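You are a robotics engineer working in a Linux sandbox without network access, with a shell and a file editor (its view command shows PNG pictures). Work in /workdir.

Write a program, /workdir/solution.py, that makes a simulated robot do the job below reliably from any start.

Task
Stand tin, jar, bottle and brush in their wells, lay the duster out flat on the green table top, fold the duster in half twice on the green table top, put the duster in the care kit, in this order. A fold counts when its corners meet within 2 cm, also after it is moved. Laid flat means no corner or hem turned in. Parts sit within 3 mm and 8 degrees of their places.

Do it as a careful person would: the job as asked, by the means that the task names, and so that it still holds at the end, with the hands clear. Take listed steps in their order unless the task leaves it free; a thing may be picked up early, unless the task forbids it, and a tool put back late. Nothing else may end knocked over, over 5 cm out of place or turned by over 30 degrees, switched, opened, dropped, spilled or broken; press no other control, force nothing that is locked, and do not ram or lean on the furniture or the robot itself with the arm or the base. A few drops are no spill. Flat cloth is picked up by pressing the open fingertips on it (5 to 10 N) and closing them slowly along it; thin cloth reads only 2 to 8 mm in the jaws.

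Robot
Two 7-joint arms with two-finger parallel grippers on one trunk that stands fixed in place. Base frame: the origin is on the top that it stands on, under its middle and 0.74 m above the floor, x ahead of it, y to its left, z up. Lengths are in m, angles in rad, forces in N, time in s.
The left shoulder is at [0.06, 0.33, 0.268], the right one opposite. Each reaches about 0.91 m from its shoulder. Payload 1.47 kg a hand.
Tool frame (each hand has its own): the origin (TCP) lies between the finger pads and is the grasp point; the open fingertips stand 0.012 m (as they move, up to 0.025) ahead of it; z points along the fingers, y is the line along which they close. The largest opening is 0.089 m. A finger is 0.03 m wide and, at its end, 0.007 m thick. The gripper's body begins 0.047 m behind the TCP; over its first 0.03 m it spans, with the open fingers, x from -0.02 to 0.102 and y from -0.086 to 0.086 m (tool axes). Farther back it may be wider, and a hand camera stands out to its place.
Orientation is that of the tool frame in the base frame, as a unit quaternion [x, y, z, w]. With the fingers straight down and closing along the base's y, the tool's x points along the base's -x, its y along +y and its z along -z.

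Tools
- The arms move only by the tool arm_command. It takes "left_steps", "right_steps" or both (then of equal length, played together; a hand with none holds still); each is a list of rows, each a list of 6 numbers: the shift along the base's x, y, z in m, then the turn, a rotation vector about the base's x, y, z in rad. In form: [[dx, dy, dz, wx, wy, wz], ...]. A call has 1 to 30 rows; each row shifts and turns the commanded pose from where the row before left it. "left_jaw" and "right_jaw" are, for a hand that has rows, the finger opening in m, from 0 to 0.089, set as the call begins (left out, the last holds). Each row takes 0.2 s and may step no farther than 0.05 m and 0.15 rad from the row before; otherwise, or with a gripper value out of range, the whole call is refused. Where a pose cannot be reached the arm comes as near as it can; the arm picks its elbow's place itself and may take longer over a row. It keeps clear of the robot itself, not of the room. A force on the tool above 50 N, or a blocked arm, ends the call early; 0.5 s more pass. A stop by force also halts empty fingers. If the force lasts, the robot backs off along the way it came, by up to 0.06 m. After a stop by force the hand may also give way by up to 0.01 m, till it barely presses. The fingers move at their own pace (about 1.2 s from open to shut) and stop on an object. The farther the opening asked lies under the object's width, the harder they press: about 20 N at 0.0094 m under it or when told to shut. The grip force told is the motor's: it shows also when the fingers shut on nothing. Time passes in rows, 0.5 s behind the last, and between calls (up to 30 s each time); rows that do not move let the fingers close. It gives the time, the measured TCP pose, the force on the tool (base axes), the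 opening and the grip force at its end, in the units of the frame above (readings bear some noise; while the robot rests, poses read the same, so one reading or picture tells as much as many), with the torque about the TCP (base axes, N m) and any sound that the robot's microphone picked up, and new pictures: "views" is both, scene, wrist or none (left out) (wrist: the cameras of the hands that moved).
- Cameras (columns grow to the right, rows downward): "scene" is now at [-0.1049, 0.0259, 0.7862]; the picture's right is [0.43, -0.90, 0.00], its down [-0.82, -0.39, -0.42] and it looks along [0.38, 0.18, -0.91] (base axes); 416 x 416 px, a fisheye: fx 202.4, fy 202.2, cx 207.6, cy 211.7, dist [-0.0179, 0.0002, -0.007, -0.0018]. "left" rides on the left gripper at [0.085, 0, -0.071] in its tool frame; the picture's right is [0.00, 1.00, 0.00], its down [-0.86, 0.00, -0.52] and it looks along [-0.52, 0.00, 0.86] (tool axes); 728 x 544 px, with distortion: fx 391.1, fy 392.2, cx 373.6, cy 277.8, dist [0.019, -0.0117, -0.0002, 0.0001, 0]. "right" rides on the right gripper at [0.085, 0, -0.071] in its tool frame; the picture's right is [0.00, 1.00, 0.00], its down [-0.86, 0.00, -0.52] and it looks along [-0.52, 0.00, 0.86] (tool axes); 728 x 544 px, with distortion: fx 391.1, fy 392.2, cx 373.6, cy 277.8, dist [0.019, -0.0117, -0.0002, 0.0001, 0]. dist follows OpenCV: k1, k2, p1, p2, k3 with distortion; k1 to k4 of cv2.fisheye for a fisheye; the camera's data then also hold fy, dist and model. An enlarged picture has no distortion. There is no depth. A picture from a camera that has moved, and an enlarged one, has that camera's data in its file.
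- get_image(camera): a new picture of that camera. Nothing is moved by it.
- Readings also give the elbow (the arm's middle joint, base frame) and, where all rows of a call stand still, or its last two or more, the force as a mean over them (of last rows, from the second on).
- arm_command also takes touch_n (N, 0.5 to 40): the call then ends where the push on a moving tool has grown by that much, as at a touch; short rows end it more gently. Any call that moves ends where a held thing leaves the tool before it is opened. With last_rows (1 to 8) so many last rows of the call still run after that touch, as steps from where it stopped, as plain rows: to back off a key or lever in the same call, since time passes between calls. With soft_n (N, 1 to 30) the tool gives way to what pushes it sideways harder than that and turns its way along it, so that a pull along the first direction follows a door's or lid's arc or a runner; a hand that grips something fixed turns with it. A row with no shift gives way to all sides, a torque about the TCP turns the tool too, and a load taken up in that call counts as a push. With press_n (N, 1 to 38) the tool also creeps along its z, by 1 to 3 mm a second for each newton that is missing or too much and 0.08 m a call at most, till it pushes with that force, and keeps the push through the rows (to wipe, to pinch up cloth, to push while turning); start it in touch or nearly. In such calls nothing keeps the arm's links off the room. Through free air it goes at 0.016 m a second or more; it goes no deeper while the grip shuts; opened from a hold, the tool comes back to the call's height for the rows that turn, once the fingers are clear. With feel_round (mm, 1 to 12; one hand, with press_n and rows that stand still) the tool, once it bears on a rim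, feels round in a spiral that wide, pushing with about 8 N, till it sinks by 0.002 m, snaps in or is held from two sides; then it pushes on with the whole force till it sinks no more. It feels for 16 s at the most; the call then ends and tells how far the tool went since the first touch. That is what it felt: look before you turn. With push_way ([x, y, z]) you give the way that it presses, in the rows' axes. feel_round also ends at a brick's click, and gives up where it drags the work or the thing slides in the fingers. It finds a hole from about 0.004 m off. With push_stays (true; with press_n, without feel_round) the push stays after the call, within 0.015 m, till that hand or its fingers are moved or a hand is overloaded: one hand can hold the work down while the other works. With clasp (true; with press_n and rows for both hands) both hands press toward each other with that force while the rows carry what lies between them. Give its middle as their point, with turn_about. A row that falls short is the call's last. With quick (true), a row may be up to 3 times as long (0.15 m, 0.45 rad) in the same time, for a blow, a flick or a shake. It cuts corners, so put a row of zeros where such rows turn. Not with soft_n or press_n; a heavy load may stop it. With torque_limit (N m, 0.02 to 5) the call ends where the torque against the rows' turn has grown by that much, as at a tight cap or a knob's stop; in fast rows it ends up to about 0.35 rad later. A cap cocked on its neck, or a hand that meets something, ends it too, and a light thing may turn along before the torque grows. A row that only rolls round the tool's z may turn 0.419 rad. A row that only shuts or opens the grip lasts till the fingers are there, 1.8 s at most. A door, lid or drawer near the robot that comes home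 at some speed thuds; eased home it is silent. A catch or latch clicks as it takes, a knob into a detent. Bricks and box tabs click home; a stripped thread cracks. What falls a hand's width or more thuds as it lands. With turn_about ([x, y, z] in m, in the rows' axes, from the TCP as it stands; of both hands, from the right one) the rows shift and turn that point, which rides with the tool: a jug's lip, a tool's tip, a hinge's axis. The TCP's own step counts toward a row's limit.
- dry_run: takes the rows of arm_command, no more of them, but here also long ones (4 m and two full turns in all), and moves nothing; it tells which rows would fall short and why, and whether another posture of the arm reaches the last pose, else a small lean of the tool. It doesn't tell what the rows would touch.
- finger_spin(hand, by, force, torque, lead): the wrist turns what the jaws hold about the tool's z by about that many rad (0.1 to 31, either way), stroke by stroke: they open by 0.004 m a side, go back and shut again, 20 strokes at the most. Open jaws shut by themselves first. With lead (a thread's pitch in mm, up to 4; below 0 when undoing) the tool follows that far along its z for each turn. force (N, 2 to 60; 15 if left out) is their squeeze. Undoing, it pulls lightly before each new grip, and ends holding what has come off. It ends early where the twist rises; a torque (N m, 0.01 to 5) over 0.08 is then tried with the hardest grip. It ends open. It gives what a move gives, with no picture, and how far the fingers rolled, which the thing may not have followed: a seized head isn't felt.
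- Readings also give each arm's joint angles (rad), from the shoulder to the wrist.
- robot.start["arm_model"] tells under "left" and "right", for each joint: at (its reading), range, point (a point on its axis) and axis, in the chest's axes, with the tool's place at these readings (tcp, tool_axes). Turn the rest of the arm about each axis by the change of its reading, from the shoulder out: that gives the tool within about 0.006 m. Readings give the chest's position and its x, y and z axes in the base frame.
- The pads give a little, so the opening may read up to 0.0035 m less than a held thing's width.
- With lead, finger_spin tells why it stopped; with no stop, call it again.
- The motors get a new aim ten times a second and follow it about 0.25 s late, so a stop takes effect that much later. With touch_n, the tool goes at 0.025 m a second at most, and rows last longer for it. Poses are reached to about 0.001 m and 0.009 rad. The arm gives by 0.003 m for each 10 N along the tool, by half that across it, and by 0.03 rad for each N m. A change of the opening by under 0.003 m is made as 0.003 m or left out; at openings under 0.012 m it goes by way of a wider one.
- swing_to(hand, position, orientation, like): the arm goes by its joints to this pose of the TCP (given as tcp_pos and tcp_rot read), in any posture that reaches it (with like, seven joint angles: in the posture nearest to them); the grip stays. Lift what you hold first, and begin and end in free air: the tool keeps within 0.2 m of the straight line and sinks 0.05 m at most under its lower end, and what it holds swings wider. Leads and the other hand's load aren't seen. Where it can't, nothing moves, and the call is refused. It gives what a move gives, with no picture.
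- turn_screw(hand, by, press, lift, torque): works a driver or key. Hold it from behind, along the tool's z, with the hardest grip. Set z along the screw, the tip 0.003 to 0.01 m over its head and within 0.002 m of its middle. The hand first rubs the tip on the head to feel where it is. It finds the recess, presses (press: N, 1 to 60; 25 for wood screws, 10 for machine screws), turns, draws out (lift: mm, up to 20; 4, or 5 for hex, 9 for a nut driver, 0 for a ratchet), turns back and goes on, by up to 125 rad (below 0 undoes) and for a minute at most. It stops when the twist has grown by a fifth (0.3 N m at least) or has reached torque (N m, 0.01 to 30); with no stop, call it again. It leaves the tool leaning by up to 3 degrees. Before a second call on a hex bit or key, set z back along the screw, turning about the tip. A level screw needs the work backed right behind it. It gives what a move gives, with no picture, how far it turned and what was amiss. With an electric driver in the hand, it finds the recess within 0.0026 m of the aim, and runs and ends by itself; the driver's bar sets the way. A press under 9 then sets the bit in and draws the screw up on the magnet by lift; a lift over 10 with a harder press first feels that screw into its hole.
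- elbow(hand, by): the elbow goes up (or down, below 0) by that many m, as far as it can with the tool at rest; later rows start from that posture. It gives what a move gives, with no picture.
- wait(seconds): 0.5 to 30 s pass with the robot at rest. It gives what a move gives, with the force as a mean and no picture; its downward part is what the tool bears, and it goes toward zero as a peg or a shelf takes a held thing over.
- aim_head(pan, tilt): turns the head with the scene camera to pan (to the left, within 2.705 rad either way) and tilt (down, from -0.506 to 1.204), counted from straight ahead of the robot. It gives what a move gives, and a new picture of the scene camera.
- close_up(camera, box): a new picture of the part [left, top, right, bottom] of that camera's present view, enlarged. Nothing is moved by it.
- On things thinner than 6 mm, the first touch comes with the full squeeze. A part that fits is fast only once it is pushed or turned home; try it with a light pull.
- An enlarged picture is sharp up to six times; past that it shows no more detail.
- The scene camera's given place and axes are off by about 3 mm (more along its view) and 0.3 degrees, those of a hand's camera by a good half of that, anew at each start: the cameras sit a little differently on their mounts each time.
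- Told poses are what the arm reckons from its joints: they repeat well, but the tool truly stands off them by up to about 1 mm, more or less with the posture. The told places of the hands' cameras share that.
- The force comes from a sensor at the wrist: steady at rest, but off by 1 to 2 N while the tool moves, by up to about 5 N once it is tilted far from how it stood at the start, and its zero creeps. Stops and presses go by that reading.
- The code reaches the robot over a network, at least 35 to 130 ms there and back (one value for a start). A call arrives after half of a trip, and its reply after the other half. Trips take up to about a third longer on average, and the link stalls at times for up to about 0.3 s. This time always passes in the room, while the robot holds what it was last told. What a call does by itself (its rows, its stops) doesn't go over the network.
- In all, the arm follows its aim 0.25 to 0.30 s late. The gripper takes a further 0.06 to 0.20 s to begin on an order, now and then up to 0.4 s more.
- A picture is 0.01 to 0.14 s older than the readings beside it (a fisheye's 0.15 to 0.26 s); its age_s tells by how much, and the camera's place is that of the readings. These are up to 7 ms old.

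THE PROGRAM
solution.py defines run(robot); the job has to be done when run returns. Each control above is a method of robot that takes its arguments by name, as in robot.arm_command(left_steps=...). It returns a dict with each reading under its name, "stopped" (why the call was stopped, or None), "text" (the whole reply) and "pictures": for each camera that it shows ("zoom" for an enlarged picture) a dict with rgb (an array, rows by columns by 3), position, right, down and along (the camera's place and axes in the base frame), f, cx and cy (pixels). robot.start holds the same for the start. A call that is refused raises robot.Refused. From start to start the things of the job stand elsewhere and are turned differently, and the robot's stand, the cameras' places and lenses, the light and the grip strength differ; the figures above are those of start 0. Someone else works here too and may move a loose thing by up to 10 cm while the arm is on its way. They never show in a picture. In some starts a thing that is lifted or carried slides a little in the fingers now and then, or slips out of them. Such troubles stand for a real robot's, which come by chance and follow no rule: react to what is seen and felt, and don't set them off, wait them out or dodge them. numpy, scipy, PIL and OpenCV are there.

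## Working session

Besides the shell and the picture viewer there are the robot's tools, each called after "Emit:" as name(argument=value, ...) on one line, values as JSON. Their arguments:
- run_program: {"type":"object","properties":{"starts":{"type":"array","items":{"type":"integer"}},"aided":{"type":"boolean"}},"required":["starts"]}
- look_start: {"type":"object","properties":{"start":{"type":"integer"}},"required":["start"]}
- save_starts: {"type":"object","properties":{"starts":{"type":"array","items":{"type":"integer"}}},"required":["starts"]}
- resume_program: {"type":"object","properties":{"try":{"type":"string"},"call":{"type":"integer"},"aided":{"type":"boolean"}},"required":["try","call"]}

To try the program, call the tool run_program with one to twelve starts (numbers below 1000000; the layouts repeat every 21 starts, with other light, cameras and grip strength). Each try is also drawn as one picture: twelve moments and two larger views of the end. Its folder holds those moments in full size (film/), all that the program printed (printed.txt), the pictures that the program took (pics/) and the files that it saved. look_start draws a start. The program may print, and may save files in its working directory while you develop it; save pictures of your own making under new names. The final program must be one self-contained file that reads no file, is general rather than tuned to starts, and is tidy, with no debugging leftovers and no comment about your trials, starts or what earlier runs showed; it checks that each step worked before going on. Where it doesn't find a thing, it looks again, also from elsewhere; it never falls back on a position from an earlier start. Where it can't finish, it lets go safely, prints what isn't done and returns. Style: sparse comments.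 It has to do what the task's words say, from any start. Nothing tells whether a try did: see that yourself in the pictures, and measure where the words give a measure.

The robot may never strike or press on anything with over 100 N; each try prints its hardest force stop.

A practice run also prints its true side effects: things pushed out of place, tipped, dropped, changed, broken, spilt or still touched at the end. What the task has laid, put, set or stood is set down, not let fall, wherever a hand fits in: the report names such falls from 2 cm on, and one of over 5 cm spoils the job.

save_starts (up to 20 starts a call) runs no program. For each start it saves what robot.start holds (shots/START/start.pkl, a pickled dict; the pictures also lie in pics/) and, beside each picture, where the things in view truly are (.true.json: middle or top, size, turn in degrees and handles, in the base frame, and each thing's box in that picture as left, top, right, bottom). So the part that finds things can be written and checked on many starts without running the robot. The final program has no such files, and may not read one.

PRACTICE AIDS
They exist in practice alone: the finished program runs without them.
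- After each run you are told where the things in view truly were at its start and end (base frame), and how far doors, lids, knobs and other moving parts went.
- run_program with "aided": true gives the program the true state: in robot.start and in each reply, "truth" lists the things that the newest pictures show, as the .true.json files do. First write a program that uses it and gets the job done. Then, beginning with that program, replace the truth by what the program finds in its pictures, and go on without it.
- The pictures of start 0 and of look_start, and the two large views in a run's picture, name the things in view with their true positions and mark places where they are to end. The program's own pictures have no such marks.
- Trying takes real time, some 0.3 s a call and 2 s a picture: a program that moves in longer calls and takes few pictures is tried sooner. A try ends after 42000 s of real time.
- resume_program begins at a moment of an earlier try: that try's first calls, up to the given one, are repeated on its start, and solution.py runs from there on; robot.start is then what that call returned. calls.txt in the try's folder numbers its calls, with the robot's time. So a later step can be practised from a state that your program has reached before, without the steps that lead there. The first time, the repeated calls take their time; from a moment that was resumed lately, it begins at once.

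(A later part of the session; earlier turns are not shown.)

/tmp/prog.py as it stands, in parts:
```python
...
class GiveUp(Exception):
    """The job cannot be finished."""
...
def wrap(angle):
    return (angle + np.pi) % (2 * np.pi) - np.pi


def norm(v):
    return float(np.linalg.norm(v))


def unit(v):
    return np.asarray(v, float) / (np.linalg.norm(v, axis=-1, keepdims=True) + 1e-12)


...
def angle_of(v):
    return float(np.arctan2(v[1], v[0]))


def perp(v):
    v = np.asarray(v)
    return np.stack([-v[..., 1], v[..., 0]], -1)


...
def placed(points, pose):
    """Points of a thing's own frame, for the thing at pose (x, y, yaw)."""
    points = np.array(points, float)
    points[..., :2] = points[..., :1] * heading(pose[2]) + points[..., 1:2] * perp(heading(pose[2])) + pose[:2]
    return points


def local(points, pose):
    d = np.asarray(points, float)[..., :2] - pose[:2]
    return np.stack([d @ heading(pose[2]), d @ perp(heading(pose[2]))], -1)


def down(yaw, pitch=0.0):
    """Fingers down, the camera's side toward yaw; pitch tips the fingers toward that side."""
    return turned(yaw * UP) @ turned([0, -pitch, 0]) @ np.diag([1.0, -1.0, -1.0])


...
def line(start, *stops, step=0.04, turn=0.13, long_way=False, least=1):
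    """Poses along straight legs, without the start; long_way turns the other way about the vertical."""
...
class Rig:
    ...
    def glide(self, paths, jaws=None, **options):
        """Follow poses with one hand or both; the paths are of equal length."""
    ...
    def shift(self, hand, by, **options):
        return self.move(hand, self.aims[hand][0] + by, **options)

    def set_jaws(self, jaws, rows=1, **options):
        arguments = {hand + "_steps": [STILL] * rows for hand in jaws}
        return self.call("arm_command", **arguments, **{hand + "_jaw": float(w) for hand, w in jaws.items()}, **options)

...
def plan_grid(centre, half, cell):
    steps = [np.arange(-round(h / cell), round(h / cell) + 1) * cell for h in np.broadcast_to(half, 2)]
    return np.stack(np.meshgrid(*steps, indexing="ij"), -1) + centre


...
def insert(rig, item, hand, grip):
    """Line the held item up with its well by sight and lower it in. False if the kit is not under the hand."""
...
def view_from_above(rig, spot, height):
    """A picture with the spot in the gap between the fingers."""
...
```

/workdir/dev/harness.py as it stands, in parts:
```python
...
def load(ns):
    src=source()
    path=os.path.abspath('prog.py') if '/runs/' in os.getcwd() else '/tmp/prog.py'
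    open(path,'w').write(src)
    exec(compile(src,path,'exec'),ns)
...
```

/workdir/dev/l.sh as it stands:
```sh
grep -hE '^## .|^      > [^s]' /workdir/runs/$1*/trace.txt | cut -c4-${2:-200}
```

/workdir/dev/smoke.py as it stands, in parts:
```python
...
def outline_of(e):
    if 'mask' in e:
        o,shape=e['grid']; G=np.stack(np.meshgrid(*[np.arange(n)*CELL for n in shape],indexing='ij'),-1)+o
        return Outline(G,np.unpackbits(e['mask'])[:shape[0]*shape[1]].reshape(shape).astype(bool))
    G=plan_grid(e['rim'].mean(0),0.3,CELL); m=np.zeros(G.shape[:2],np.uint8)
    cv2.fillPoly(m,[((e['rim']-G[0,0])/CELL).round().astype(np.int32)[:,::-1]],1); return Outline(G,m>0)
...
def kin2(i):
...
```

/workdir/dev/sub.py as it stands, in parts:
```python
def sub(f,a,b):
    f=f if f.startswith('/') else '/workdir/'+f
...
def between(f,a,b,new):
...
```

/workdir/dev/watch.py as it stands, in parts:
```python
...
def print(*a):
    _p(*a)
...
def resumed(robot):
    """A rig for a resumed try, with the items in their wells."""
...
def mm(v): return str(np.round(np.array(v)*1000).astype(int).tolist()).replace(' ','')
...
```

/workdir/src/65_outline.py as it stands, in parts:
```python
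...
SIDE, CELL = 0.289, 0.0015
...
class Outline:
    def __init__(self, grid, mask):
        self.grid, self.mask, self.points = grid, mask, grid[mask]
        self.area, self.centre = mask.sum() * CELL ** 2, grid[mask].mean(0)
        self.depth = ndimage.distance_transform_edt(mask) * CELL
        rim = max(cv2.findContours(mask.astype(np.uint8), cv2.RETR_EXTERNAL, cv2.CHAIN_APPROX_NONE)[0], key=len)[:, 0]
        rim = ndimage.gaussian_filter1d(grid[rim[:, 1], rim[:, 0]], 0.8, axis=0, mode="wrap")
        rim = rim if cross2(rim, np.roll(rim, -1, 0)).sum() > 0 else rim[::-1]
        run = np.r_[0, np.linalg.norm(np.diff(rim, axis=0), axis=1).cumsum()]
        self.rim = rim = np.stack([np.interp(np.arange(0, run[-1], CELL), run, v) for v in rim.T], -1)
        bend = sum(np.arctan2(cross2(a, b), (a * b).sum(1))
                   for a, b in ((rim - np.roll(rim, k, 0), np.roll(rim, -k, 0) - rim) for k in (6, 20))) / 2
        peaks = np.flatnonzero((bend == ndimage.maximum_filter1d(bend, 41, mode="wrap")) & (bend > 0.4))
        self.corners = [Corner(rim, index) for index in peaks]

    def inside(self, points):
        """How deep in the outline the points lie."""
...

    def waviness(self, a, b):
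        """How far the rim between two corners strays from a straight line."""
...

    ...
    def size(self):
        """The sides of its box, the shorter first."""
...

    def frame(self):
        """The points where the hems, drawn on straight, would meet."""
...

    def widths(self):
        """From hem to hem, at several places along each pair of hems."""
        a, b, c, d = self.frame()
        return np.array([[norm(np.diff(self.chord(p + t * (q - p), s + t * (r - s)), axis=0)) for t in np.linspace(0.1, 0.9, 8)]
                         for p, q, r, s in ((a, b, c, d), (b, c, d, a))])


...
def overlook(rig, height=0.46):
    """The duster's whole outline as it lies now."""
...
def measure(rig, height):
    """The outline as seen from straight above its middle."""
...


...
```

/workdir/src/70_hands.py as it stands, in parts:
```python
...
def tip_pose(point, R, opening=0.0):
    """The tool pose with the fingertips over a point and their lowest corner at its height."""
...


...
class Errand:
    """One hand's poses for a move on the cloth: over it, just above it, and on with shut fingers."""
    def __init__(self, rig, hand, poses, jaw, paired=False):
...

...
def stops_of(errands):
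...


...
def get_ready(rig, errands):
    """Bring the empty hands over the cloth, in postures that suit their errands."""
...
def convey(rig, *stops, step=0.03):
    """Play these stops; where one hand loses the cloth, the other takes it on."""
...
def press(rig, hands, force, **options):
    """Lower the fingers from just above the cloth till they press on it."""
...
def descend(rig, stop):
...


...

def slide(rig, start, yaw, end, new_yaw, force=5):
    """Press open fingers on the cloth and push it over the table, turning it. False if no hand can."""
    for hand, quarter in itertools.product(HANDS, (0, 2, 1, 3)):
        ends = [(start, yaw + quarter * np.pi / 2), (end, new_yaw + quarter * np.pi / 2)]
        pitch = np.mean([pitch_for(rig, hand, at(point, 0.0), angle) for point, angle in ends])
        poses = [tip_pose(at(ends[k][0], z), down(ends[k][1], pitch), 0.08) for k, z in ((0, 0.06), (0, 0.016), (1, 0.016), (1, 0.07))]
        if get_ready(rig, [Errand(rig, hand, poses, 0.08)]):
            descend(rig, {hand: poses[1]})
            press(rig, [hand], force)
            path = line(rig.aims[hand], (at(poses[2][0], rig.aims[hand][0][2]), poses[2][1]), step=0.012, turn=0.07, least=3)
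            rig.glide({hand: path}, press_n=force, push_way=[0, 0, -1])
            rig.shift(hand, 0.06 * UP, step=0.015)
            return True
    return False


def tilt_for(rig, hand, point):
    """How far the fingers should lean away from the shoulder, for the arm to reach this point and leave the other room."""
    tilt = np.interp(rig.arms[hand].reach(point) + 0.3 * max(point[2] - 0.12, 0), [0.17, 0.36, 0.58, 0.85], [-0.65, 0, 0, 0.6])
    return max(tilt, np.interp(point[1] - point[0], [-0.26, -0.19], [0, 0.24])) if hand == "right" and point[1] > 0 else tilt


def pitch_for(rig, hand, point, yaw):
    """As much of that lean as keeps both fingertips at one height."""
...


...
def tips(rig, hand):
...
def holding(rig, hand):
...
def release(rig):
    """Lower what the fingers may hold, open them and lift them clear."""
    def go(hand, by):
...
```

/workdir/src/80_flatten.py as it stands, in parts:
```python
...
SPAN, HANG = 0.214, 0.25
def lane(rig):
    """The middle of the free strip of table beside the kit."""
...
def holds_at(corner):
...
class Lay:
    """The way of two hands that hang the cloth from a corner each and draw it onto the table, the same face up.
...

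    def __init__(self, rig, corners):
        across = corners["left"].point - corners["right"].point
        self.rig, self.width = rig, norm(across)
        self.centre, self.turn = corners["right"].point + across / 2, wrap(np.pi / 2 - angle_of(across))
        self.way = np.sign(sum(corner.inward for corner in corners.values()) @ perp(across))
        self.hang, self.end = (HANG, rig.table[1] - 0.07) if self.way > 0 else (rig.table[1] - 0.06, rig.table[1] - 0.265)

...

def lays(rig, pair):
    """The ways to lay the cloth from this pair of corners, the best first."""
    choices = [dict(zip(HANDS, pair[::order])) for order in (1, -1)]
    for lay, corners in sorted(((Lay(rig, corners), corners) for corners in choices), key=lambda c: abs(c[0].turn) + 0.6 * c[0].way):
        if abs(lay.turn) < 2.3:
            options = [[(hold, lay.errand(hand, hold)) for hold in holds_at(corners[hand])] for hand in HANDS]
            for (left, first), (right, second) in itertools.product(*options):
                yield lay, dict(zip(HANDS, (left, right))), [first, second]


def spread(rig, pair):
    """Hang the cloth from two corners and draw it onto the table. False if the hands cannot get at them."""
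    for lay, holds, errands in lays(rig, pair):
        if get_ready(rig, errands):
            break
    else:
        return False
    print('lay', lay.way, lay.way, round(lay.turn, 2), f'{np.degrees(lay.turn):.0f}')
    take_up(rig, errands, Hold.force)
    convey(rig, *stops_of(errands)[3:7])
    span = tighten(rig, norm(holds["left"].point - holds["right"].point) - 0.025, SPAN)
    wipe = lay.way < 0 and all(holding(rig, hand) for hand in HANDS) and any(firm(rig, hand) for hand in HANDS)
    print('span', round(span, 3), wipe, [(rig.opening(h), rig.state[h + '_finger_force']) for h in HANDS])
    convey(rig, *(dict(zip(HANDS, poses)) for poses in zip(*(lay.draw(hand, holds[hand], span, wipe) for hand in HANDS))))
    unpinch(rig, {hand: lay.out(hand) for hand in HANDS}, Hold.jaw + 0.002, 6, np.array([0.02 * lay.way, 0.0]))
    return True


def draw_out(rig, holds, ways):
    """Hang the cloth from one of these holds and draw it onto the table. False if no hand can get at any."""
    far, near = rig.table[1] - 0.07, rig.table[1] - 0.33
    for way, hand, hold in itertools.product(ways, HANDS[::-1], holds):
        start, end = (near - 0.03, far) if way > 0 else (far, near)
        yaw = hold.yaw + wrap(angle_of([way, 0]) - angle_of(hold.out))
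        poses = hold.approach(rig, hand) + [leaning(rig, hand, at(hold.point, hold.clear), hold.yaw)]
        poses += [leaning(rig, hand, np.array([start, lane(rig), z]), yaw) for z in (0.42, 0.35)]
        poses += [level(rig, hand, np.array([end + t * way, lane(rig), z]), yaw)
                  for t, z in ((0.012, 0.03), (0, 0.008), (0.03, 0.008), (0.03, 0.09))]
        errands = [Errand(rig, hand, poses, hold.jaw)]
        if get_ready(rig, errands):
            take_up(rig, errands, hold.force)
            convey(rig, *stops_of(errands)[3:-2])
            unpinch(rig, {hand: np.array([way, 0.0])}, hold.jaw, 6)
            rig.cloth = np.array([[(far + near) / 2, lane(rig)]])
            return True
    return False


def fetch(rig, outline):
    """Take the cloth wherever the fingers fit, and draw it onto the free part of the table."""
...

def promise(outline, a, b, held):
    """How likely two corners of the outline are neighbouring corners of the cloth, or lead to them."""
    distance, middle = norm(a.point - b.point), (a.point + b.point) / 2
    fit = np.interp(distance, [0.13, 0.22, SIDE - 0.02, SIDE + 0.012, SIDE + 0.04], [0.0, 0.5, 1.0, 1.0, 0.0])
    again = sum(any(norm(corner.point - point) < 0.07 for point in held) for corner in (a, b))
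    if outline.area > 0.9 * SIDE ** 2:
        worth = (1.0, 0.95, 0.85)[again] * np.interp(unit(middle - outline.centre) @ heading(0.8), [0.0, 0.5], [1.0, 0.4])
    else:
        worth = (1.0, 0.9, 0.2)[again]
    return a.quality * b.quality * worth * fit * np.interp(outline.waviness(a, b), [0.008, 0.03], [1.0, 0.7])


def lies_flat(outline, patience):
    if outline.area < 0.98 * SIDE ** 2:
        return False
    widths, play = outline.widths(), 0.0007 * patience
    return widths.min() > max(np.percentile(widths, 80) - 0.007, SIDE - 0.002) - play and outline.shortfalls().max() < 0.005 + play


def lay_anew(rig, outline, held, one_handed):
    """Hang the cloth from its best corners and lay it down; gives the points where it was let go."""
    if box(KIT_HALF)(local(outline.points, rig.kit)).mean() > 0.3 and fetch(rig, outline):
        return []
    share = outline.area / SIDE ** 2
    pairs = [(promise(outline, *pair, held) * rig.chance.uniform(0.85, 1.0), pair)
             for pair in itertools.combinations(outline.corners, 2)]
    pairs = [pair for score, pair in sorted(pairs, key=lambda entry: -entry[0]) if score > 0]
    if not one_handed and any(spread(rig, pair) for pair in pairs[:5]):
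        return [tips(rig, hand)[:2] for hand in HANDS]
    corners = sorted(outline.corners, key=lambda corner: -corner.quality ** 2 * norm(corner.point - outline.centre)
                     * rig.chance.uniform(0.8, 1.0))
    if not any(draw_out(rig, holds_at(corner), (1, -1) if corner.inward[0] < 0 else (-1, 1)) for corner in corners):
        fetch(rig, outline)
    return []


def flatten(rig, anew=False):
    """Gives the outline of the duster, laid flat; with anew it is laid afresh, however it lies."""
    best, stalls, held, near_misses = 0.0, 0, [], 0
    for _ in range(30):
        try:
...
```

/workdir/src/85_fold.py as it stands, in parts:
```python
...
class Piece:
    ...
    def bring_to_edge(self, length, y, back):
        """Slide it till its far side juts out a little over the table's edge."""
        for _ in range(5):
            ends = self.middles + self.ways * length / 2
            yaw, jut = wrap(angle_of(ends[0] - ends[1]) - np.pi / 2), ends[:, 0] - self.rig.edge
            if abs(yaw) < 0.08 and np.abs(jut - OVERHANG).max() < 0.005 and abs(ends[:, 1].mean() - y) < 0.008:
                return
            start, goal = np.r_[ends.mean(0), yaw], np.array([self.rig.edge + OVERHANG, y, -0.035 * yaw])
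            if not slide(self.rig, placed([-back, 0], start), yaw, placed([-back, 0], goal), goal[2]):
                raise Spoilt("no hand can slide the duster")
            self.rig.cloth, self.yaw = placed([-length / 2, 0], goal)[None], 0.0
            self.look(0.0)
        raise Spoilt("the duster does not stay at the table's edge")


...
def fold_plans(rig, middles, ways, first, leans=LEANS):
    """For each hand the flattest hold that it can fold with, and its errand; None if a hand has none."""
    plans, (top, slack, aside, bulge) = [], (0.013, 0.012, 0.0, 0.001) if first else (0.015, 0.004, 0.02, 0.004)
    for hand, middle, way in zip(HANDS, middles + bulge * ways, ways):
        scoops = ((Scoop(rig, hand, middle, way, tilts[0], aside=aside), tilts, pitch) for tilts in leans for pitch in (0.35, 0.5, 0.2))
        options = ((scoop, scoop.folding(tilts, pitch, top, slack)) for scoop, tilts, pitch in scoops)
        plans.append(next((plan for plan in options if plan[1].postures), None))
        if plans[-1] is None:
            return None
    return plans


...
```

```bash
cd /workdir; cat dev/y2.py dev/y3.py; for r in 096 097 098 099 100 101 105; do echo "== $r"; head -c 0 /dev/null; grep -m1 -n "^def " runs/$r*/solution.py; sh dev/l.sh $r 220; done
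```

```text
import sys; sys.path.insert(0,'/workdir/dev')
import harness,traceback,time; harness.load(globals()); exec(open('/workdir/dev/watch.py').read())
def rel1(g,label,hand=None):
    if hand: wzoom(g,hand,at(g.F-0.03*g.out,0.01),0.055)
    else: snap(g,'scene')
    C=corners(g.robot); d=C[g.k]-at(g.F,0); h=g.hand
    print(label,'along',round(d[:2]@g.out*1000),'side',round(d[:2]@perp(g.out)*1000),'z',round(d[2]*1000),'tip',round((tips(g,h)[:2]-g.F)@g.out*1000),round(tips(g,h)[2]*1000,1),'o',g.opening(h))
def comb(g,o,k,depth,pitch,jaw):
    F=g.F=o.frame()[k]; out=g.out=unit(F-o.centre); g.k=np.linalg.norm(corners(g.robot)[:,:2]-F,axis=1).argmin(); P=F-depth*out
    for hand,flip in itertools.product(HANDS,(1,0)):
        yaw=angle_of(out)+flip*np.pi; R0=down(yaw,pitch_for(g,hand,at(P,0.0),yaw)); R1=down(yaw,pitch*(1-2*flip))
        poses=[tip_pose(at(P,z),R0,w) for z,w in ((0.06,jaw),(0.008,jaw),(0.03,0))]
        poses+=[tip_pose(at(P+t*out,z),R1) for t,z in ((0.0,0.045),(0.0,0.025),(-0.02,0.012),(-0.045,0.004))]+[tip_pose(at(P-0.05*out,z),R0) for z in (0.008,0.09)]
        e=Errand(g,hand,poses,jaw)
        if get_ready(g,[e]): break
    else: print('no way'); return
    g.hand=hand; print(hand,flip,F,out); S=stops_of([e]); rel1(g,'over',hand); take_up(g,[e],8); rel1(g,'pinched')
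    for s in S[3:-1]: play(g,s,step=0.01); rel1(g,'stop')
    unpinch(g,{hand:out*0},jaw,6); rel1(g,'done',hand)
def run(robot):
    robot,g=resumed(robot); g.cloth=np.array([[0.45,0.12]])
    try:
        overlook(g); o=overlook(g); k=o.shortfalls().argmax(); comb(g,o,k,0.082,0.8,0.06)
        o=overlook(g); cs(g,'end')
    except Exception: print('CRASH',traceback.format_exc()[-900:])
import sys; sys.path.insert(0,'/workdir/dev')
import harness,traceback,time; harness.load(globals()); exec(open('/workdir/dev/watch.py').read())
def mm(v): return str(np.round(np.array(v)*1000).astype(int).tolist()).replace(' ','')
def st(g,label,z=True,half=45):
    p=np.mean([tips(g,h) for h in HANDS],0)
    zoom(g,p*[1,1,0.5],half) if z else snap(g,'scene')
    print(label,mm(p),mm(corners(g.robot)))
class SLay(Lay):
    def __init__(s,rig,corners):
        super().__init__(rig,corners); s.end=rig.table[1]-0.07 if s.way>0 else 0.33; s.hang=s.end
    def stop(s,hand,hold,t,z,span,d=np.zeros(2)): return s.pose(hand,hold,1,np.array([s.end+s.way*t,lane(s.rig)])+d,z,span)
    FLIP=((0,0.26),(-0.06,0.22),(-0.175,0.11)); BACK=((-0.14,0.105),(-0.09,0.08),(-0.045,0.04),(-0.029,0.012))
    def draw(s,hand,hold,span,wipe): return [s.stop(hand,hold,t,z,span) for t,z in s.FLIP+s.BACK]
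def fold1(g,o,way,flips=(1,0),mode='unpinch'):
    pair=sorted(sorted(o.corners,key=lambda c:-c.quality)[:4],key=lambda c:-way*c.point[0])[:2]; cs_=dict(zip(HANDS,sorted(pair,key=lambda c:-c.point[1])))
    lay=SLay(g,cs_); C=corners(g.robot)[:,:2]; held=[np.linalg.norm(C-cs_[h].point,axis=1).argmin() for h in HANDS]
    free=[next(j for j in ((k+1)%4,(k-1)%4) if j not in held) for k in held]
    for fl in itertools.product(flips,flips):
        holds={h:Hold(cs_[h],f) for h,f in zip(HANDS,fl)}; E=[lay.errand(h,holds[h]) for h in HANDS]
        if get_ready(g,E): break
    else: print('no way'); return
    print('flips',fl,'held',held,'free',free); take_up(g,E,8); convey(g,*stops_of(E)[3:7]); tighten(g,0.19,SPAN); st(g,'hang')
    S=lambda path,d=np.zeros(2):[{h:lay.stop(h,holds[h],t,z,SPAN,d) for h in HANDS} for t,z in path]
    play(g,*S(lay.FLIP),step=0.02); st(g,'flip'); snap(g,'left','right')
    C=corners(g.robot)[free,:2]; d=C.mean(0)-[lay.end,lane(g)]; print('d',mm(d),'width',mm(C[0]-C[1]))
    play(g,*S(lay.BACK[:3],d),step=0.02); st(g,'back'); snap(g,'left','right')
    play(g,*S(lay.BACK[3:],d),step=0.01); st(g,'down',False)
    if mode=='unpinch': unpinch(g,{h:lay.out(h)*0.5 for h in HANDS},0.048,5)
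    else:
        g.set_jaws({h:0.03 for h in HANDS}); both(g,0.08*UP)
    st(g,'left',False); C=corners(g.robot); print('held-free',mm(C[held]-C[free])); g.cloth=np.array([[lay.end-0.07*way,lane(g)]])
def run(robot):
    robot,g=resumed(robot); g.berth=0.008; g.cloth=np.array([[0.45,0.12]])
    try:
        overlook(g); o=overlook(g); fold1(g,o,1); check(g,'strip')
    except Exception: print('CRASH',traceback.format_exc()[-900:])
== 096
3:def resid(g,label):
look n=2 area 0.980 sides [285 287 258 286] 0.94 (array([-6., -2., -0., 19.]), array([280., 284.]), array([285., 291.]))
start 4/10 30/18 9/12 4/9 [260. 267. 283. 286.]
look n=23 area 0.992 sides [282 288 268 287] 0.96 (array([-6., -2.,  1., 17.]), array([282., 283.]), array([288., 292.]))
after 3 0.061 3/8 25/20 7/11 4/9 [269. 272. 282. 289.]
look n=41 area 0.981 sides [281 289 268 285] 0.94 (array([-7., -2., -2., 18.]), array([280., 282.]), array([289., 289.]))
after 2 0.032 2/4 25/19 9/12 4/9 [272. 269. 280. 291.]
look n=61 area 0.994 sides [284 291 267 286] 0.96 (array([-6.,  0., -2., 18.]), array([282., 288.]), array([290., 292.]))
after 1 0.032 3/4 26/19 9/11 7/7 [272. 270. 283. 293.]
== 097
3:def c1(g,label,hand):
look n=2 area 0.982 sides [284 286 261 286] 0.94 (array([-6., -3., -1., 19.]), array([280., 285.]), array([285., 292.]))
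down along -29 z 18 tip -49 1.1 o 0.0 [-1.  -0.2  5.2]
open along -23 z 19 tip -44 1.7 o 0.0115 [-1.  -0.7  6.1]
open along -12 z 22 tip -38 1.7 o 0.0237 [-1.3 -0.5  6.1]
open along -4 z 22 tip -34 1.6 o 0.0318 [-1.1 -0.7  6. ]
open along 5 z 18 tip -29 0.8 o 0.04 [-0.7 -0.7  5.6]
pressed 8 2 along 6 z 18 tip -29 0.9 o 0.04 [-1.5 -0.2  7.8]
up along -5 z 21 tip -30 32.5 o 0.04 [-0.4 -0.1  0.1]
later along -5 z 21 tip -30 32.5 o 0.04 [-0.2  0.1  0.2]
pressed 8 24 along 11 z 16 tip -26 0.9 o 0.04 [-0.1  0.8  7.2]
up along -3 z 21 tip -28 32.6 o 0.0396 [ 0.   0.2 -0.2]
later along -3 z 21 tip -28 32.6 o 0.0396 [ 0.1  0.1 -0.1]
pressed 25 6 along 8 z 1 tip -23 -43.8 o 0.0918 [-5.7 -2.1 32.3]
up along 0 z 6 tip -25 -15.1 o 0.0536 [-1.8 -0.7 11.6]
later along 0 z 7 tip -25 -14.7 o 0.0522 [-2.6  0.  13.7]
== 098
3:def c1(g,label,hand):
look n=2 area 0.982 sides [284 286 261 286] 0.94 (array([-6., -3., -1., 19.]), array([280., 285.]), array([285., 292.]))
over along 1 z 8 tip -11 5.0 o 0.0 [0.  0.3 0.3]
pressed 6 1 along 4 z 2 tip -10 1.2 o 0.0 [-1.5 -0.2  7.5]
up along -9 z 20 tip -11 33.4 o 0.0 [-0.2  0.1  0.3]
later along -9 z 20 tip -11 33.4 o 0.0 [-0.3  0.   0.3]
over along 2 z 7 tip -11 5.0 o 0.0 [-0.6  0.5 -0.5]
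pressed 8 6 along 4 z 2 tip -9 1.1 o 0.0 [0.  0.5 8.2]
up along -7 z 19 tip -11 32.4 o 0.0 [-0.2 -0.1 -0.4]
later along -8 z 20 tip -11 32.4 o 0.0 [ 0.2  0.2 -0.2]
over along 2 z 11 tip -11 5.1 o 0.0 [-0.2  0.5  0.3]
pressed 8 30 along 6 z 2 tip -10 1.1 o 0.0 [0.  0.1 8.7]
up along -6 z 20 tip -11 32.4 o 0.0 [-0.2  0.2 -0.1]
later along -6 z 20 tip -11 32.4 o 0.0 [-0.3  0.6 -0.1]
== 099
3:def show(g,hand,pt,label,half=0.05):
look n=4 area 0.940 sides [236 287 259 274] 0.94 (array([ 1., -2.,  1.,  2.]), array([282., 247.]), array([286., 291.]))
over [[483, 32, 10], [478, 292, 18], [215, 338, 12], [198, 56, 9]] 0.044
shut [[483, 31, 10], [472, 284, 15], [215, 338, 12], [198, 56, 9]] 0.0019
bent [[483, 31, 9], [404, 231, 46], [215, 338, 12], [198, 57, 9]] 0.0019 [412. 219.  35.]
done [[487, 32, 8], [487, 298, 19], [221, 342, 11], [201, 63, 9]] 0.04
look n=29 area 0.984 sides [282 288 285 258] 0.95 (array([-7., -3.,  1., 19.]), array([270., 282.]), array([289., 292.]))
end [[487,32,8],[487,298,19],[221,342,11],[201,63,9]] [266. 270. 280. 288.]
== 100
3:def show(g,hand,pt,label,half=0.05):
look n=4 area 0.983 sides [282 288 259 284] 0.94 (array([-3., -2.,  1., 20.]), array([279., 284.]), array([285., 291.]))
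look n=6 area 0.980 sides [283 286 259 286] 0.94 (array([-6., -2.,  0., 19.]), array([278., 286.]), array([285., 291.]))
hinge [0.4841 0.2992] [0.7496 0.6619] [ 0.  0. -1.]
over [[483, 32, 10], [478, 292, 18], [215, 338, 12], [198, 56, 9]] 0.044
shut [[483, 32, 10], [485, 298, 21], [215, 337, 12], [198, 56, 9]] 0.0015
bent [[483, 32, 10], [418, 239, 50], [215, 337, 12], [198, 56, 9]] 0.0015 [417. 240.  35.]
done [[483, 32, 10], [499, 314, 10], [215, 337, 12], [198, 56, 9]] 0.0396
look n=29 area 0.986 sides [284 285 284 284] 0.94 (array([-5., -2., -1.,  3.]), array([281., 287.]), array([285., 291.]))
end [[483,32,10],[499,314,10],[215,337,12],[198,56,9]] [282. 285. 282. 286.]
== 101
3:def rel1(g,label,hand=None):
look n=2 area 0.993 sides [285 249 289 282] 0.96 (array([-5., 17.,  6.,  5.]), array([268., 284.]), array([290., 294.]))
look n=4 area 0.991 sides [282 252 289 283] 0.96 (array([-5., 19.,  4.,  4.]), array([269., 282.]), array([290., 293.]))
left 0 [ 0.323  -0.0166] [-0.6877 -0.726 ]
over along -45 side -3 z 1 tip -82 56.6 o 0.0596
pinched n= 21 [0.002]
pinched along -56 side 6 z 13 tip -83 1.7 o 0.002
stop along -52 side 5 z 35 tip -81 26.0 o 0.002
stop along -62 side 8 z 77 tip -82 56.1 o 0.002
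stop along -62 side 8 z 55 tip -82 35.7 o 0.002
stop along -69 side -6 z 49 tip -102 22.9 o 0.002
stop along -99 side -14 z 49 tip -127 14.7 o 0.002
stop along -94 side -5 z 6 tip -132 8.1 o 0.002
done along -98 side 2 z 1 tip -132 82.5 o 0.0604
look n=48 area 0.718 sides [238 169 287 281] 0.7 
end [[296,244,6],[392,53,1],[536,-53,1],[579,236,4]] [214. 179. 292. 283.]
== 105
4:def rl(g,label,way):
look n=4 area 0.940 sides [236 287 259 274] 0.94 (array([ 1., -2.,  1.,  2.]), array([282., 247.]), array([286., 291.]))
look n=6 area 0.981 sides [284 286 262 284] 0.94 (array([-6., -2., -2., 19.]), array([279., 286.]), array([285., 291.]))
look n=23 area 0.985 sides [285 286 285 285] 0.94 (array([-7., -2., -2.,  4.]), array([279., 287.]), array([285., 291.]))
pinched n= 35 [0.0019, 0.0019]
look n=48 area 0.519 sides [295 144 290 141] 0.5 
F1[151,299] 03:3/10[1,-3,10] 12:9/16[-2,-9,13] top 0.016
pinched n= 62 [0.0111, 0.003]
hang back [16,-29,-3,6] side [-67,-61,-61,-60] z [26,36,14,22] 46
cannot -1 0
cannot 1 0
cannot -1 0.3
cannot 1 0.3
-1 0 0.1 back [108,110,124,115] side [-67,-68,-64,-60] z [1,17,5,3] 19
cannot -1 0.55
cannot -1 0.4
free back [109,111,125,115] side [-47,-49,-44,-40] z [1,16,4,2] 19
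look n=74 area 0.276 sides [148 137 151 132] 0.26 
look n=76 area 0.273 sides [137 149 133 150] 0.26 
F2[153,155] 16/19 [[-6,-2,1],[-4,-4,16],[10,1,4],[0,5,2]] top 0.026
```

```bash
cd /workdir; python dev/lshow.py 6 300 095_start126:15:17 095_start128:8:11 095_start129:5:6 095_start129:8:9 095_start130:7:9 095_start130:13:14 095_start133:4:7 095_start135:4:5 095_start135:11:12 095_start135:18:20 095_start137:11:13 095_start138:5:6 095_start138:7:8 095_start138:9:10 095_start143:13:14 095_start145:12:13
```

```text
(no output)
```

View /workdir/viz/m.png

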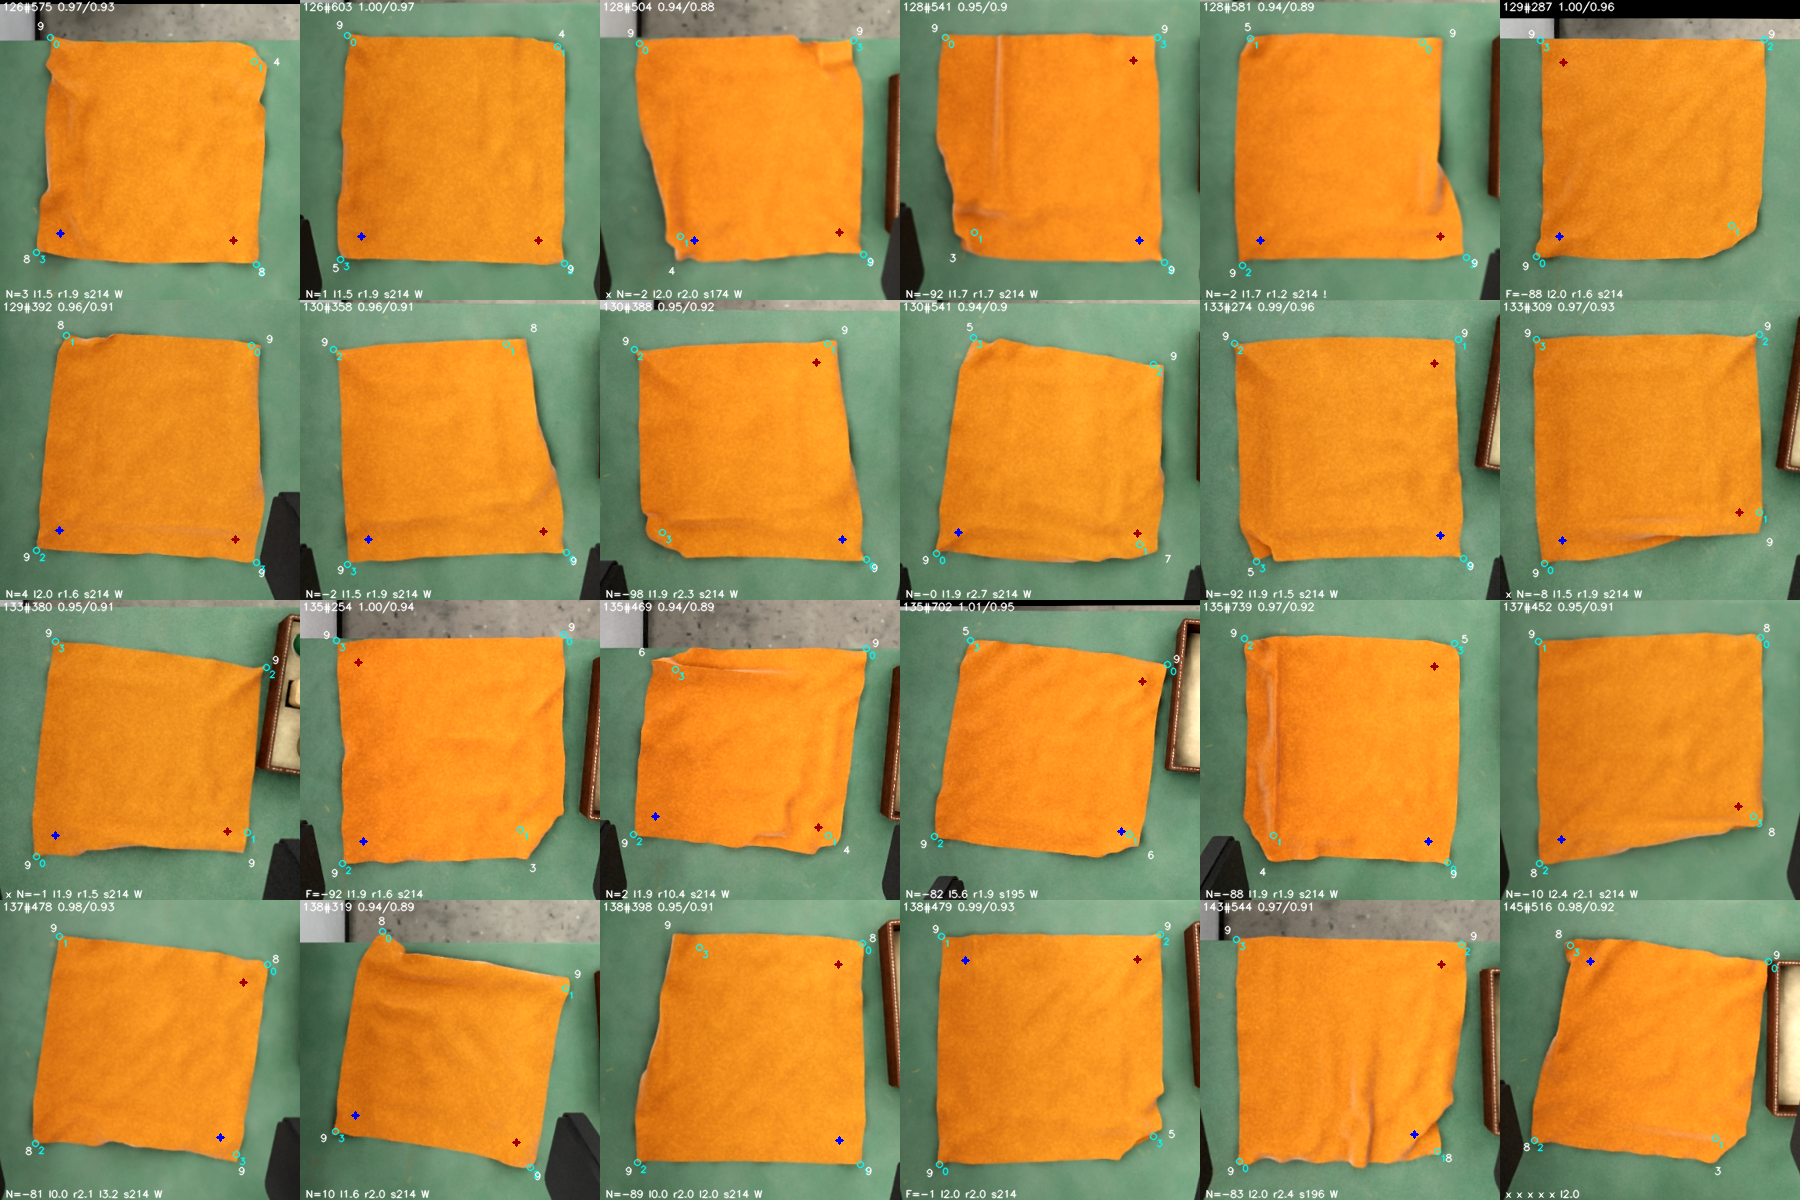

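```bash
cd /workdir; cat > /tmp/e.py <<'EOF'
import sys; sys.path.insert(0,'/workdir/dev')
from sub import *
between('src/70_hands.py','def slide(','def tilt_for','''def slide(rig, *stops, force=5):
    """Press open fingers on the cloth and push it over the table by way of these (x, y, yaw). False if no hand can."""
    for hand, quarter in itertools.product(HANDS, (0, 2, 1, 3)):
        places = np.array(stops) + [0, 0, quarter * np.pi / 2]
        pitch = np.mean([pitch_for(rig, hand, at(place, 0.0), place[2]) for place in places])
        heights = [(places[0], 0.06)] + [(place, 0.016) for place in places] + [(places[-1], 0.07)]
        poses = [tip_pose(at(place, z), down(place[2], pitch), 0.08) for place, z in heights]
        if get_ready(rig, [Errand(rig, hand, poses, 0.08)]):
            descend(rig, {hand: poses[1]})
            press(rig, [hand], force)
            for p, R in poses[2:-1]:
                path = line(rig.aims[hand], (at(p, rig.aims[hand][0][2]), R), step=0.012, turn=0.07, least=3)
                rig.glide({hand: path}, press_n=force, push_way=[0, 0, -1])
            rig.shift(hand, 0.06 * UP, step=0.015)
            return True
    return False


''')
sub('src/85_fold.py','slide(self.rig, placed([-back, 0], start), yaw, placed([-back, 0], goal), goal[2])','slide(self.rig, *(np.r_[placed([-back, 0], place), place[2]] for place in (start, goal)))')
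sub('src/85_fold.py','(0.015, 0.004, 0.02, 0.004)','(0.015, 0.004, 0.02, 0.003)')
sub('src/65_outline.py','''    def widths(self):''','''    def gaps(self):
        """The middle of a square of the cloth's size round it, the ways that its sides face and the bare area along each."""
        middle, _, degrees = cv2.minAreaRect(self.rim.astype(np.float32))
        yaws, points = wrap(np.radians(degrees) + np.arange(4) * np.pi / 2), plan_grid([SIDE / 2 - 0.024, 0], [0.022, SIDE / 2 - 0.002], CELL)
        bare = [(self.inside(placed(points, np.r_[middle, yaw]).reshape(-1, 2)) < CELL / 2).sum() * CELL ** 2 for yaw in yaws]
        return np.array(middle), yaws, np.array(bare)

    def widths(self):''')
f='src/80_flatten.py'
sub(f,'''    def __init__(self, rig, corners):
        across''','''    def __init__(self, rig, corners, margin):
        across''')
sub(f,'(HANG, rig.table[1] - 0.07) if self.way > 0','(HANG, rig.table[1] - margin) if self.way > 0')
sub(f,'''def lays(rig, pair):''','''def lays(rig, pair, margin):''')
sub(f,'(Lay(rig, corners), corners) for','(Lay(rig, corners, margin), corners) for')
sub(f,'''def spread(rig, pair):''','''def spread(rig, pair, crumpled):''')
sub(f,'in lays(rig, pair):','in lays(rig, pair, 0.12 if crumpled else 0.085):')
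sub(f,'np.array([0.02 * lay.way, 0.0]))','np.array([-0.02, 0.0]) if lay.way < 0 else np.zeros(2))')
sub(f,'far, near = rig.table[1] - 0.07, rig.table[1] - 0.33','far, near = rig.table[1] - 0.1, rig.table[1] - 0.33')
between(f,'def promise(',None,'''def promise(outline, a, b, held):
    """How likely two corners of the outline are neighbouring corners of the cloth, or lead to them."""
    fit = np.interp(norm(a.point - b.point), [0.13, 0.22, SIDE - 0.02, SIDE + 0.012, SIDE + 0.04], [0.0, 0.5, 1.0, 1.0, 0.0])
    again = sum(any(norm(corner.point - point) < 0.07 for point in held) for corner in (a, b))
    worth = (1.0, 0.9, 0.6 if outline.share > 0.9 else 0.2)[again]
    return a.quality * b.quality * worth * fit * np.interp(outline.waviness(a, b), [0.008, 0.03], [1.0, 0.7])


def home(rig):
    return np.array([rig.edge - 0.165, lane(rig) + 0.01, 0.0])


def square_up(rig, middle, yaw):
    """Slide the cloth till its side that faces yaw lies along the table's far edge, turning it clear of the kit."""
    turning = [[rig.edge - 0.215, lane(rig) + 0.045, yaw * share] for share in (1, 0.5, 0)] * bool(abs(yaw) > 0.4)
    if abs(yaw) < 0.1 and norm(middle - home(rig)[:2]) < 0.012:
        return True
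    if not slide(rig, np.r_[middle, yaw], *turning, home(rig)):
        return False
    rig.cloth = home(rig)[None, :2]
    return True


def wipe_hem(rig, middle, yaw):
    """Slide a hem out over the table's far edge and back, which turns out what is tucked under it."""
    start = home(rig) - [0.03, 0, 0]
    return square_up(rig, middle, yaw) and slide(rig, start, start + [0.12, 0, 0], start - [0.01, 0, 0])


def bend_back(rig, outline):
    """A corner that stands up springs back when pressed: pinch it and bend it over the other way."""
    shortfalls = outline.shortfalls()
    corner = outline.frame()[shortfalls.argmax()]
    out = unit(corner - outline.centre)
    hinge = corner - max(shortfalls.max(), 0.0205) * out
    way = ((0, 0.06, 0.044), (0, 0.007, 0.044), (-0.004, 0.02, 0), (-0.03, 0.05, 0), (-0.06, 0.052, 0), (-0.09, 0.035, 0),
           (-0.06, 0.052, 0), (-0.03, 0.05, 0), (0.002, 0.018, 0))
    for hand, yaw in itertools.product(HANDS, angle_of(out) + np.array([1, -1]) * np.pi / 2):
        R = down(yaw, pitch_for(rig, hand, at(hinge, 0.0), yaw))
        errands = [Errand(rig, hand, [tip_pose(at(hinge + t * out, z), R, opening) for t, z, opening in way], 0.044)]
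        if get_ready(rig, errands):
            descend(rig, stops_of(errands)[2])
            for jaw in (0.005, 0.0):
                rig.set_jaws({hand: jaw})
            if holding(rig, hand):
                convey(rig, *stops_of(errands)[3:], step=0.02)
            rig.set_jaws({hand: 0.04})
            rig.shift(hand, 0.06 * UP, step=0.02)
            return True
    return False


def lies_flat(outline, shortfall, width):
    return outline.share > 0.96 and outline.shortfalls().max() < shortfall and outline.widths().min() > width


def tidy(rig, outline, patience):
    """Turn out the hems and corners of a cloth that lies nearly flat; gives its outline and whether it is flat now."""
    wiped, bends = np.zeros(0), 0
    while outline.share > 0.86 and np.abs(outline.size() - SIDE + 0.006).max() < 0.032:
        if lies_flat(outline, 0.006, 0.28):
            return outline, True
        middle, yaws, gaps = outline.gaps()
        fresh = (np.abs(wrap(yaws[:, None] - wiped)) > 0.7).all(1) & (gaps > max(0.4 * gaps.max(), 0.00012))
        yaw = yaws[(fresh * gaps * (1 - 0.1 * np.abs(yaws))).argmax()]
        if fresh.any() and wipe_hem(rig, middle, yaw):
            wiped = np.r_[wiped - yaw, 0.0]
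        elif outline.shortfalls().max() > 0.0125 and bends < 2 and bend_back(rig, outline):
            bends += 1
        else:
            return outline, lies_flat(outline, 0.0125, 0.276 - 0.002 * patience)
        outline = measure(rig, 0.46)
    return outline, False


def lay_anew(rig, outline, held, one_handed):
    """Hang the cloth from its best corners and lay it down; gives the points where it was let go."""
    if box(KIT_HALF)(local(outline.points, rig.kit)).mean() > 0.3 and fetch(rig, outline):
        return []
    pairs = [(promise(outline, *pair, held) * rig.chance.uniform(0.85, 1.0), pair)
             for pair in itertools.combinations(outline.corners, 2)]
    pairs = [pair for score, pair in sorted(pairs, key=lambda entry: -entry[0]) if score > 0]
    if pairs and outline.share > 0.75:
        outline, pairs = bring_near(rig, outline, pairs[0])
    if not one_handed and any(spread(rig, pair, outline.share < 0.6) for pair in pairs[:5]):
        return [tips(rig, hand)[:2] for hand in HANDS]
    corners = sorted(outline.corners, key=lambda corner: -corner.quality ** 2 * norm(corner.point - outline.centre)
                     * rig.chance.uniform(0.8, 1.0))
    if not any(draw_out(rig, holds_at(corner), (1, -1) if corner.inward[0] < 0 else (-1, 1)) for corner in corners):
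        fetch(rig, outline)
    return []


def bring_near(rig, outline, pair):
    """Slide the cloth till these corners are on the robot's side; gives its outline and pairs, that pair first."""
    points = np.array([corner.point for corner in pair])
    away = perp(unit(points[0] - points[1]))
    away *= np.sign(away @ (outline.centre - points[0]))
    start = np.r_[points.mean(0) + 0.135 * away, angle_of(away)]
    if abs(start[2]) > 0.3 or norm(start[:2] - home(rig)[:2]) > 0.04:
        if outline.inside(start[:2]) > 0.04 and square_up(rig, start[:2], start[2]):
            outline, points = overlook(rig), placed(local(points, start), home(rig))
    pairs = [pair for pair in itertools.combinations(outline.corners, 2) if promise(outline, *pair, []) > 0]
    return outline, sorted(pairs, key=lambda pair: cdist([corner.point for corner in pair], points).min(0).sum())


def flatten(rig, anew=False):
    """Gives the outline of the duster, laid flat; with anew it is laid afresh, however it lies."""
    best, stalls, held, near_misses = 0.0, 0, [], 0
    for _ in range(40):
        try:
            outline = overlook(rig)
            if not anew and outline.share > 0.86:
                outline, flat = tidy(rig, outline, min(near_misses, 4))
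                if flat:
                    return outline
                near_misses, held = near_misses + (outline.share > 0.96), []
            best, stalls = (outline.share, 0) if outline.share > best + 0.05 else (best, stalls + 1)
            anew, held = False, lay_anew(rig, outline, held, outline.share < 0.28 or stalls > 3 and outline.share < 0.6)
            best *= bool(held)
        except Retry as trouble:
            print(trouble)
            release(rig)
    raise GiveUp("the duster is not laid flat")


''')
sub('src/65_outline.py','''        self.depth = ndimage.distance_transform_edt(mask) * CELL''','''        self.share, self.depth = self.area / SIDE ** 2, ndimage.distance_transform_edt(mask) * CELL''')
EOF
python /tmp/e.py
cat > dev/nf2.py <<'EOF'
exec(open('/workdir/dev/smoke.py').read().split("if __name__")[0])
for a in '126:15 126:16 128:3 128:8 128:9 128:10 129:5 129:8 129:9 130:6 130:7 130:8 130:13 133:3 133:4 133:5 133:6 134:4 135:4 135:11 135:18 135:19 137:11 137:12 138:5 138:6 138:7 138:9 143:13 145:12'.split():
    s,j=a.split(':'); e=pickle.load(open(f'/workdir/runs/095_start{s}/log.pkl','rb'))[int(j)]; o=outline_of(e); m,y,g=o.gaps(); k=np.argsort(wrap(y+np.pi/4)%(2*np.pi))
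    print(a,e['n'],round(o.share,2),(o.size()*1000).round(),'far/left/near/right',(g[k]*1e6).round(),np.degrees(y[k[0]]).round(),lies_flat(o,0.006,0.28))
EOF
python dev/nf2.py
```

```text
126:15 575 0.97 [289. 294.] far/left/near/right [1019. 1048.  459.  853.] -3.0 False
126:16 603 1.0 [293. 294.] far/left/near/right [340. 299.  14. 176.] -1.0 False
128:3 331 1.03 [296. 297.] far/left/near/right [  0. 459. 279.   0.] 2.0 True
128:8 504 0.94 [293. 294.] far/left/near/right [ 886. 4093. 2239. 1141.] 2.0 False
128:9 541 0.95 [289. 293.] far/left/near/right [ 533. 3256. 1699.  655.] 1.0 False
128:10 581 0.94 [294. 295.] far/left/near/right [1616.  524.    0. 4534.] 1.0 False
129:5 287 1.0 [294. 299.] far/left/near/right [  11.  158. 1276. 1181.] -1.0 False
129:8 392 0.96 [291. 295.] far/left/near/right [1534.  988.  248. 1949.] -4.0 False
129:9 419 1.0 [294. 294.] far/left/near/right [461. 472. 184.  32.] 0.0 False
130:6 311 1.0 [296. 296.] far/left/near/right [ 40.  63. 821. 115.] -4.0 True
130:7 358 0.96 [294. 295.] far/left/near/right [1460.   25.   52. 4077.] 3.0 False
130:8 388 0.95 [295. 296.] far/left/near/right [1012. 1276. 2151. 2624.] 2.0 False
130:13 541 0.94 [290. 295.] far/left/near/right [2734. 1154. 1264. 2329.] -5.0 False
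133:3 235 1.0 [293. 298.] far/left/near/right [268. 477. 932. 218.] -4.0 True
133:4 274 0.99 [293. 294.] far/left/near/right [292. 403. 482. 288.] 2.0 False
133:5 309 0.97 [295. 296.] far/left/near/right [  14.   16. 4072. 1325.] 1.0 False
133:6 380 0.95 [295. 299.] far/left/near/right [ 263.   18. 4993. 1530.] -6.0 False
134:4 244 0.99 [295. 297.] far/left/near/right [ 601.  778. 1116.   76.] -4.0 False
135:4 254 1.0 [294. 297.] far/left/near/right [  14.   58. 1402. 1494.] 1.0 False
135:11 469 0.94 [287. 298.] far/left/near/right [3872. 1681. 1285. 1089.] -6.0 False
135:18 702 1.01 [297. 298.] far/left/near/right [401. 342. 628. 603.] -8.0 False
135:19 739 0.97 [283. 300.] far/left/near/right [ 430. 2092. 1490. 1312.] -0.0 False
137:11 452 0.95 [295. 295.] far/left/near/right [ 160.  130. 5085. 1732.] 1.0 False
137:12 478 0.98 [288. 300.] far/left/near/right [ 331.  182. 2228.  644.] -6.0 False
138:5 319 0.94 [288. 294.] far/left/near/right [4198.  488.  772.  826.] -10.0 False
138:6 349 1.01 [295. 297.] far/left/near/right [310. 261.  36.  47.] 1.0 True
138:7 398 0.95 [294. 294.] far/left/near/right [1931. 4766.    0.  184.] -1.0 False
138:9 479 0.99 [292. 295.] far/left/near/right [ 292.  430. 1156. 1217.] 1.0 False
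143:13 544 0.97 [294. 297.] far/left/near/right [  70.   79. 1577. 2909.] -1.0 False
145:12 516 0.98 [297. 298.] far/left/near/right [ 688. 2230.  972.  770.] -8.0 False
```

```bash
cd /workdir; cat > dev/k9.py <<'EOF'
exec(open('/workdir/dev/smoke.py').read().split("if __name__")[0])
def press(*a,**k): pass
for i in map(int,sys.argv[1:]):
    t=time.time(); out=[]
    for c,yaw in (([0.45,0],0.1),([0.45,0],1.6),([0.4,0.03],-1.6),([0.4,0],3.1),([0.4,0],-3.0),([0.35,0.08],-2.3)):
        g=kin2(i); g.edges=[0.5485 if i in (1,8,17,19) else 0.5985]; c=np.array(c)+[g.edge-0.5985,lane(g)]
        try: view_from_above(g,np.clip(c,[0.3,-0.32],[0.5,0.25]),0.46); r=wipe_hem(g,c,yaw)
        except Retry as e: r=str(e)
        out.append(r)
    print(i,out,round(time.time()-t),flush=True)
EOF
(python dev/k9.py 4 8 19 1 > /tmp/a.txt 2>&1 &) ; python dev/k9.py 5 7 10 17; sleep 5; cat /tmp/a.txt
cat > dev/t1.py <<'EOF'
import sys; sys.path.insert(0,'/workdir/dev')
import harness,traceback,time; harness.load(globals()); exec(open('/workdir/dev/watch.py').read())
_w=wipe_hem
def wipe_hem(g,m,yaw):
    print('wipe',round(yaw,2),mm(corners(g.robot))); return _w(g,m,yaw)
def run(robot):
    robot,g=resumed(robot); g.berth=0.008; g.cloth=np.array([[0.45,0.12]])
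    try:
        overlook(g); o=overlook(g); o,flat=tidy(g,o,0); print(flat,mm(corners(robot)),g.edges)
    except Exception: print('CRASH',traceback.format_exc()[-900:].replace('\n',' '))
EOF
cp dev/t1.py solution.py
```

```text
5 [True, True, True, True, True, True] 9
7 [True, True, True, True, True, True] 12
10 [True, True, True, True, True, True] 12
17 [True, True, True, True, True, False] 10
4 [True, True, True, True, True, True] 12
8 [True, False, True, False, False, False] 8
19 [True, False, False, False, False, False] 8
1 [True, True, True, True, True, False] 11
```

Emit:
resume_program(try="095_start129", call=287, aided=true)

```text
start 129: the program ran to its end; ended at 698 s after 91 calls; force stops 0; side effects: none; picture: runs/122_start129/film.png
truly, at the start (base frame, m): care kit middle [0.478, -0.285, 0.015], turned 89.0 degrees; horsehair brush middle [0.211, -0.127, 0.018], turned -79.0 degrees; balm tin middle [0.377, -0.03, 0.014], turned -121.0 degrees; wax jar middle [0.25, -0.382, 0.021], turned 120.0 degrees; lotion bottle middle [0.291, -0.199, 0.042], turned 61.0 degrees; duster middle [0.306, 0.143, 0.02], its own corners [[0.325, 0.021, 0.005], [0.303, 0.137, 0.001], [0.211, 0.233, 0.001], [0.363, 0.126, 0.019]], 19% lying open; green table top top [0.25, 0.012, 0.0], turned 0.0 degrees; care kit top [0.479, -0.235, 0.005], turned 89.0 degrees
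truly, at the end (base frame, m): care kit middle [0.478, -0.285, 0.015], turned 89.0 degrees; horsehair brush middle [0.476, -0.384, 0.03], turned -1.0 degrees; balm tin middle [0.539, -0.373, 0.026], turned -165.0 degrees; wax jar middle [0.413, -0.362, 0.033], turned 135.0 degrees; lotion bottle middle [0.411, -0.408, 0.054], turned -59.0 degrees; duster middle [0.425, 0.134, 0.003], its own corners [[0.319, 0.312, 0.001], [0.272, 0.026, 0.001], [0.541, -0.035, 0.002], [0.589, 0.246, 0.003]], 93% lying open; green table top top [0.25, 0.012, 0.0], turned 0.0 degrees; care kit top [0.479, -0.235, 0.005], turned 89.0 degrees
```

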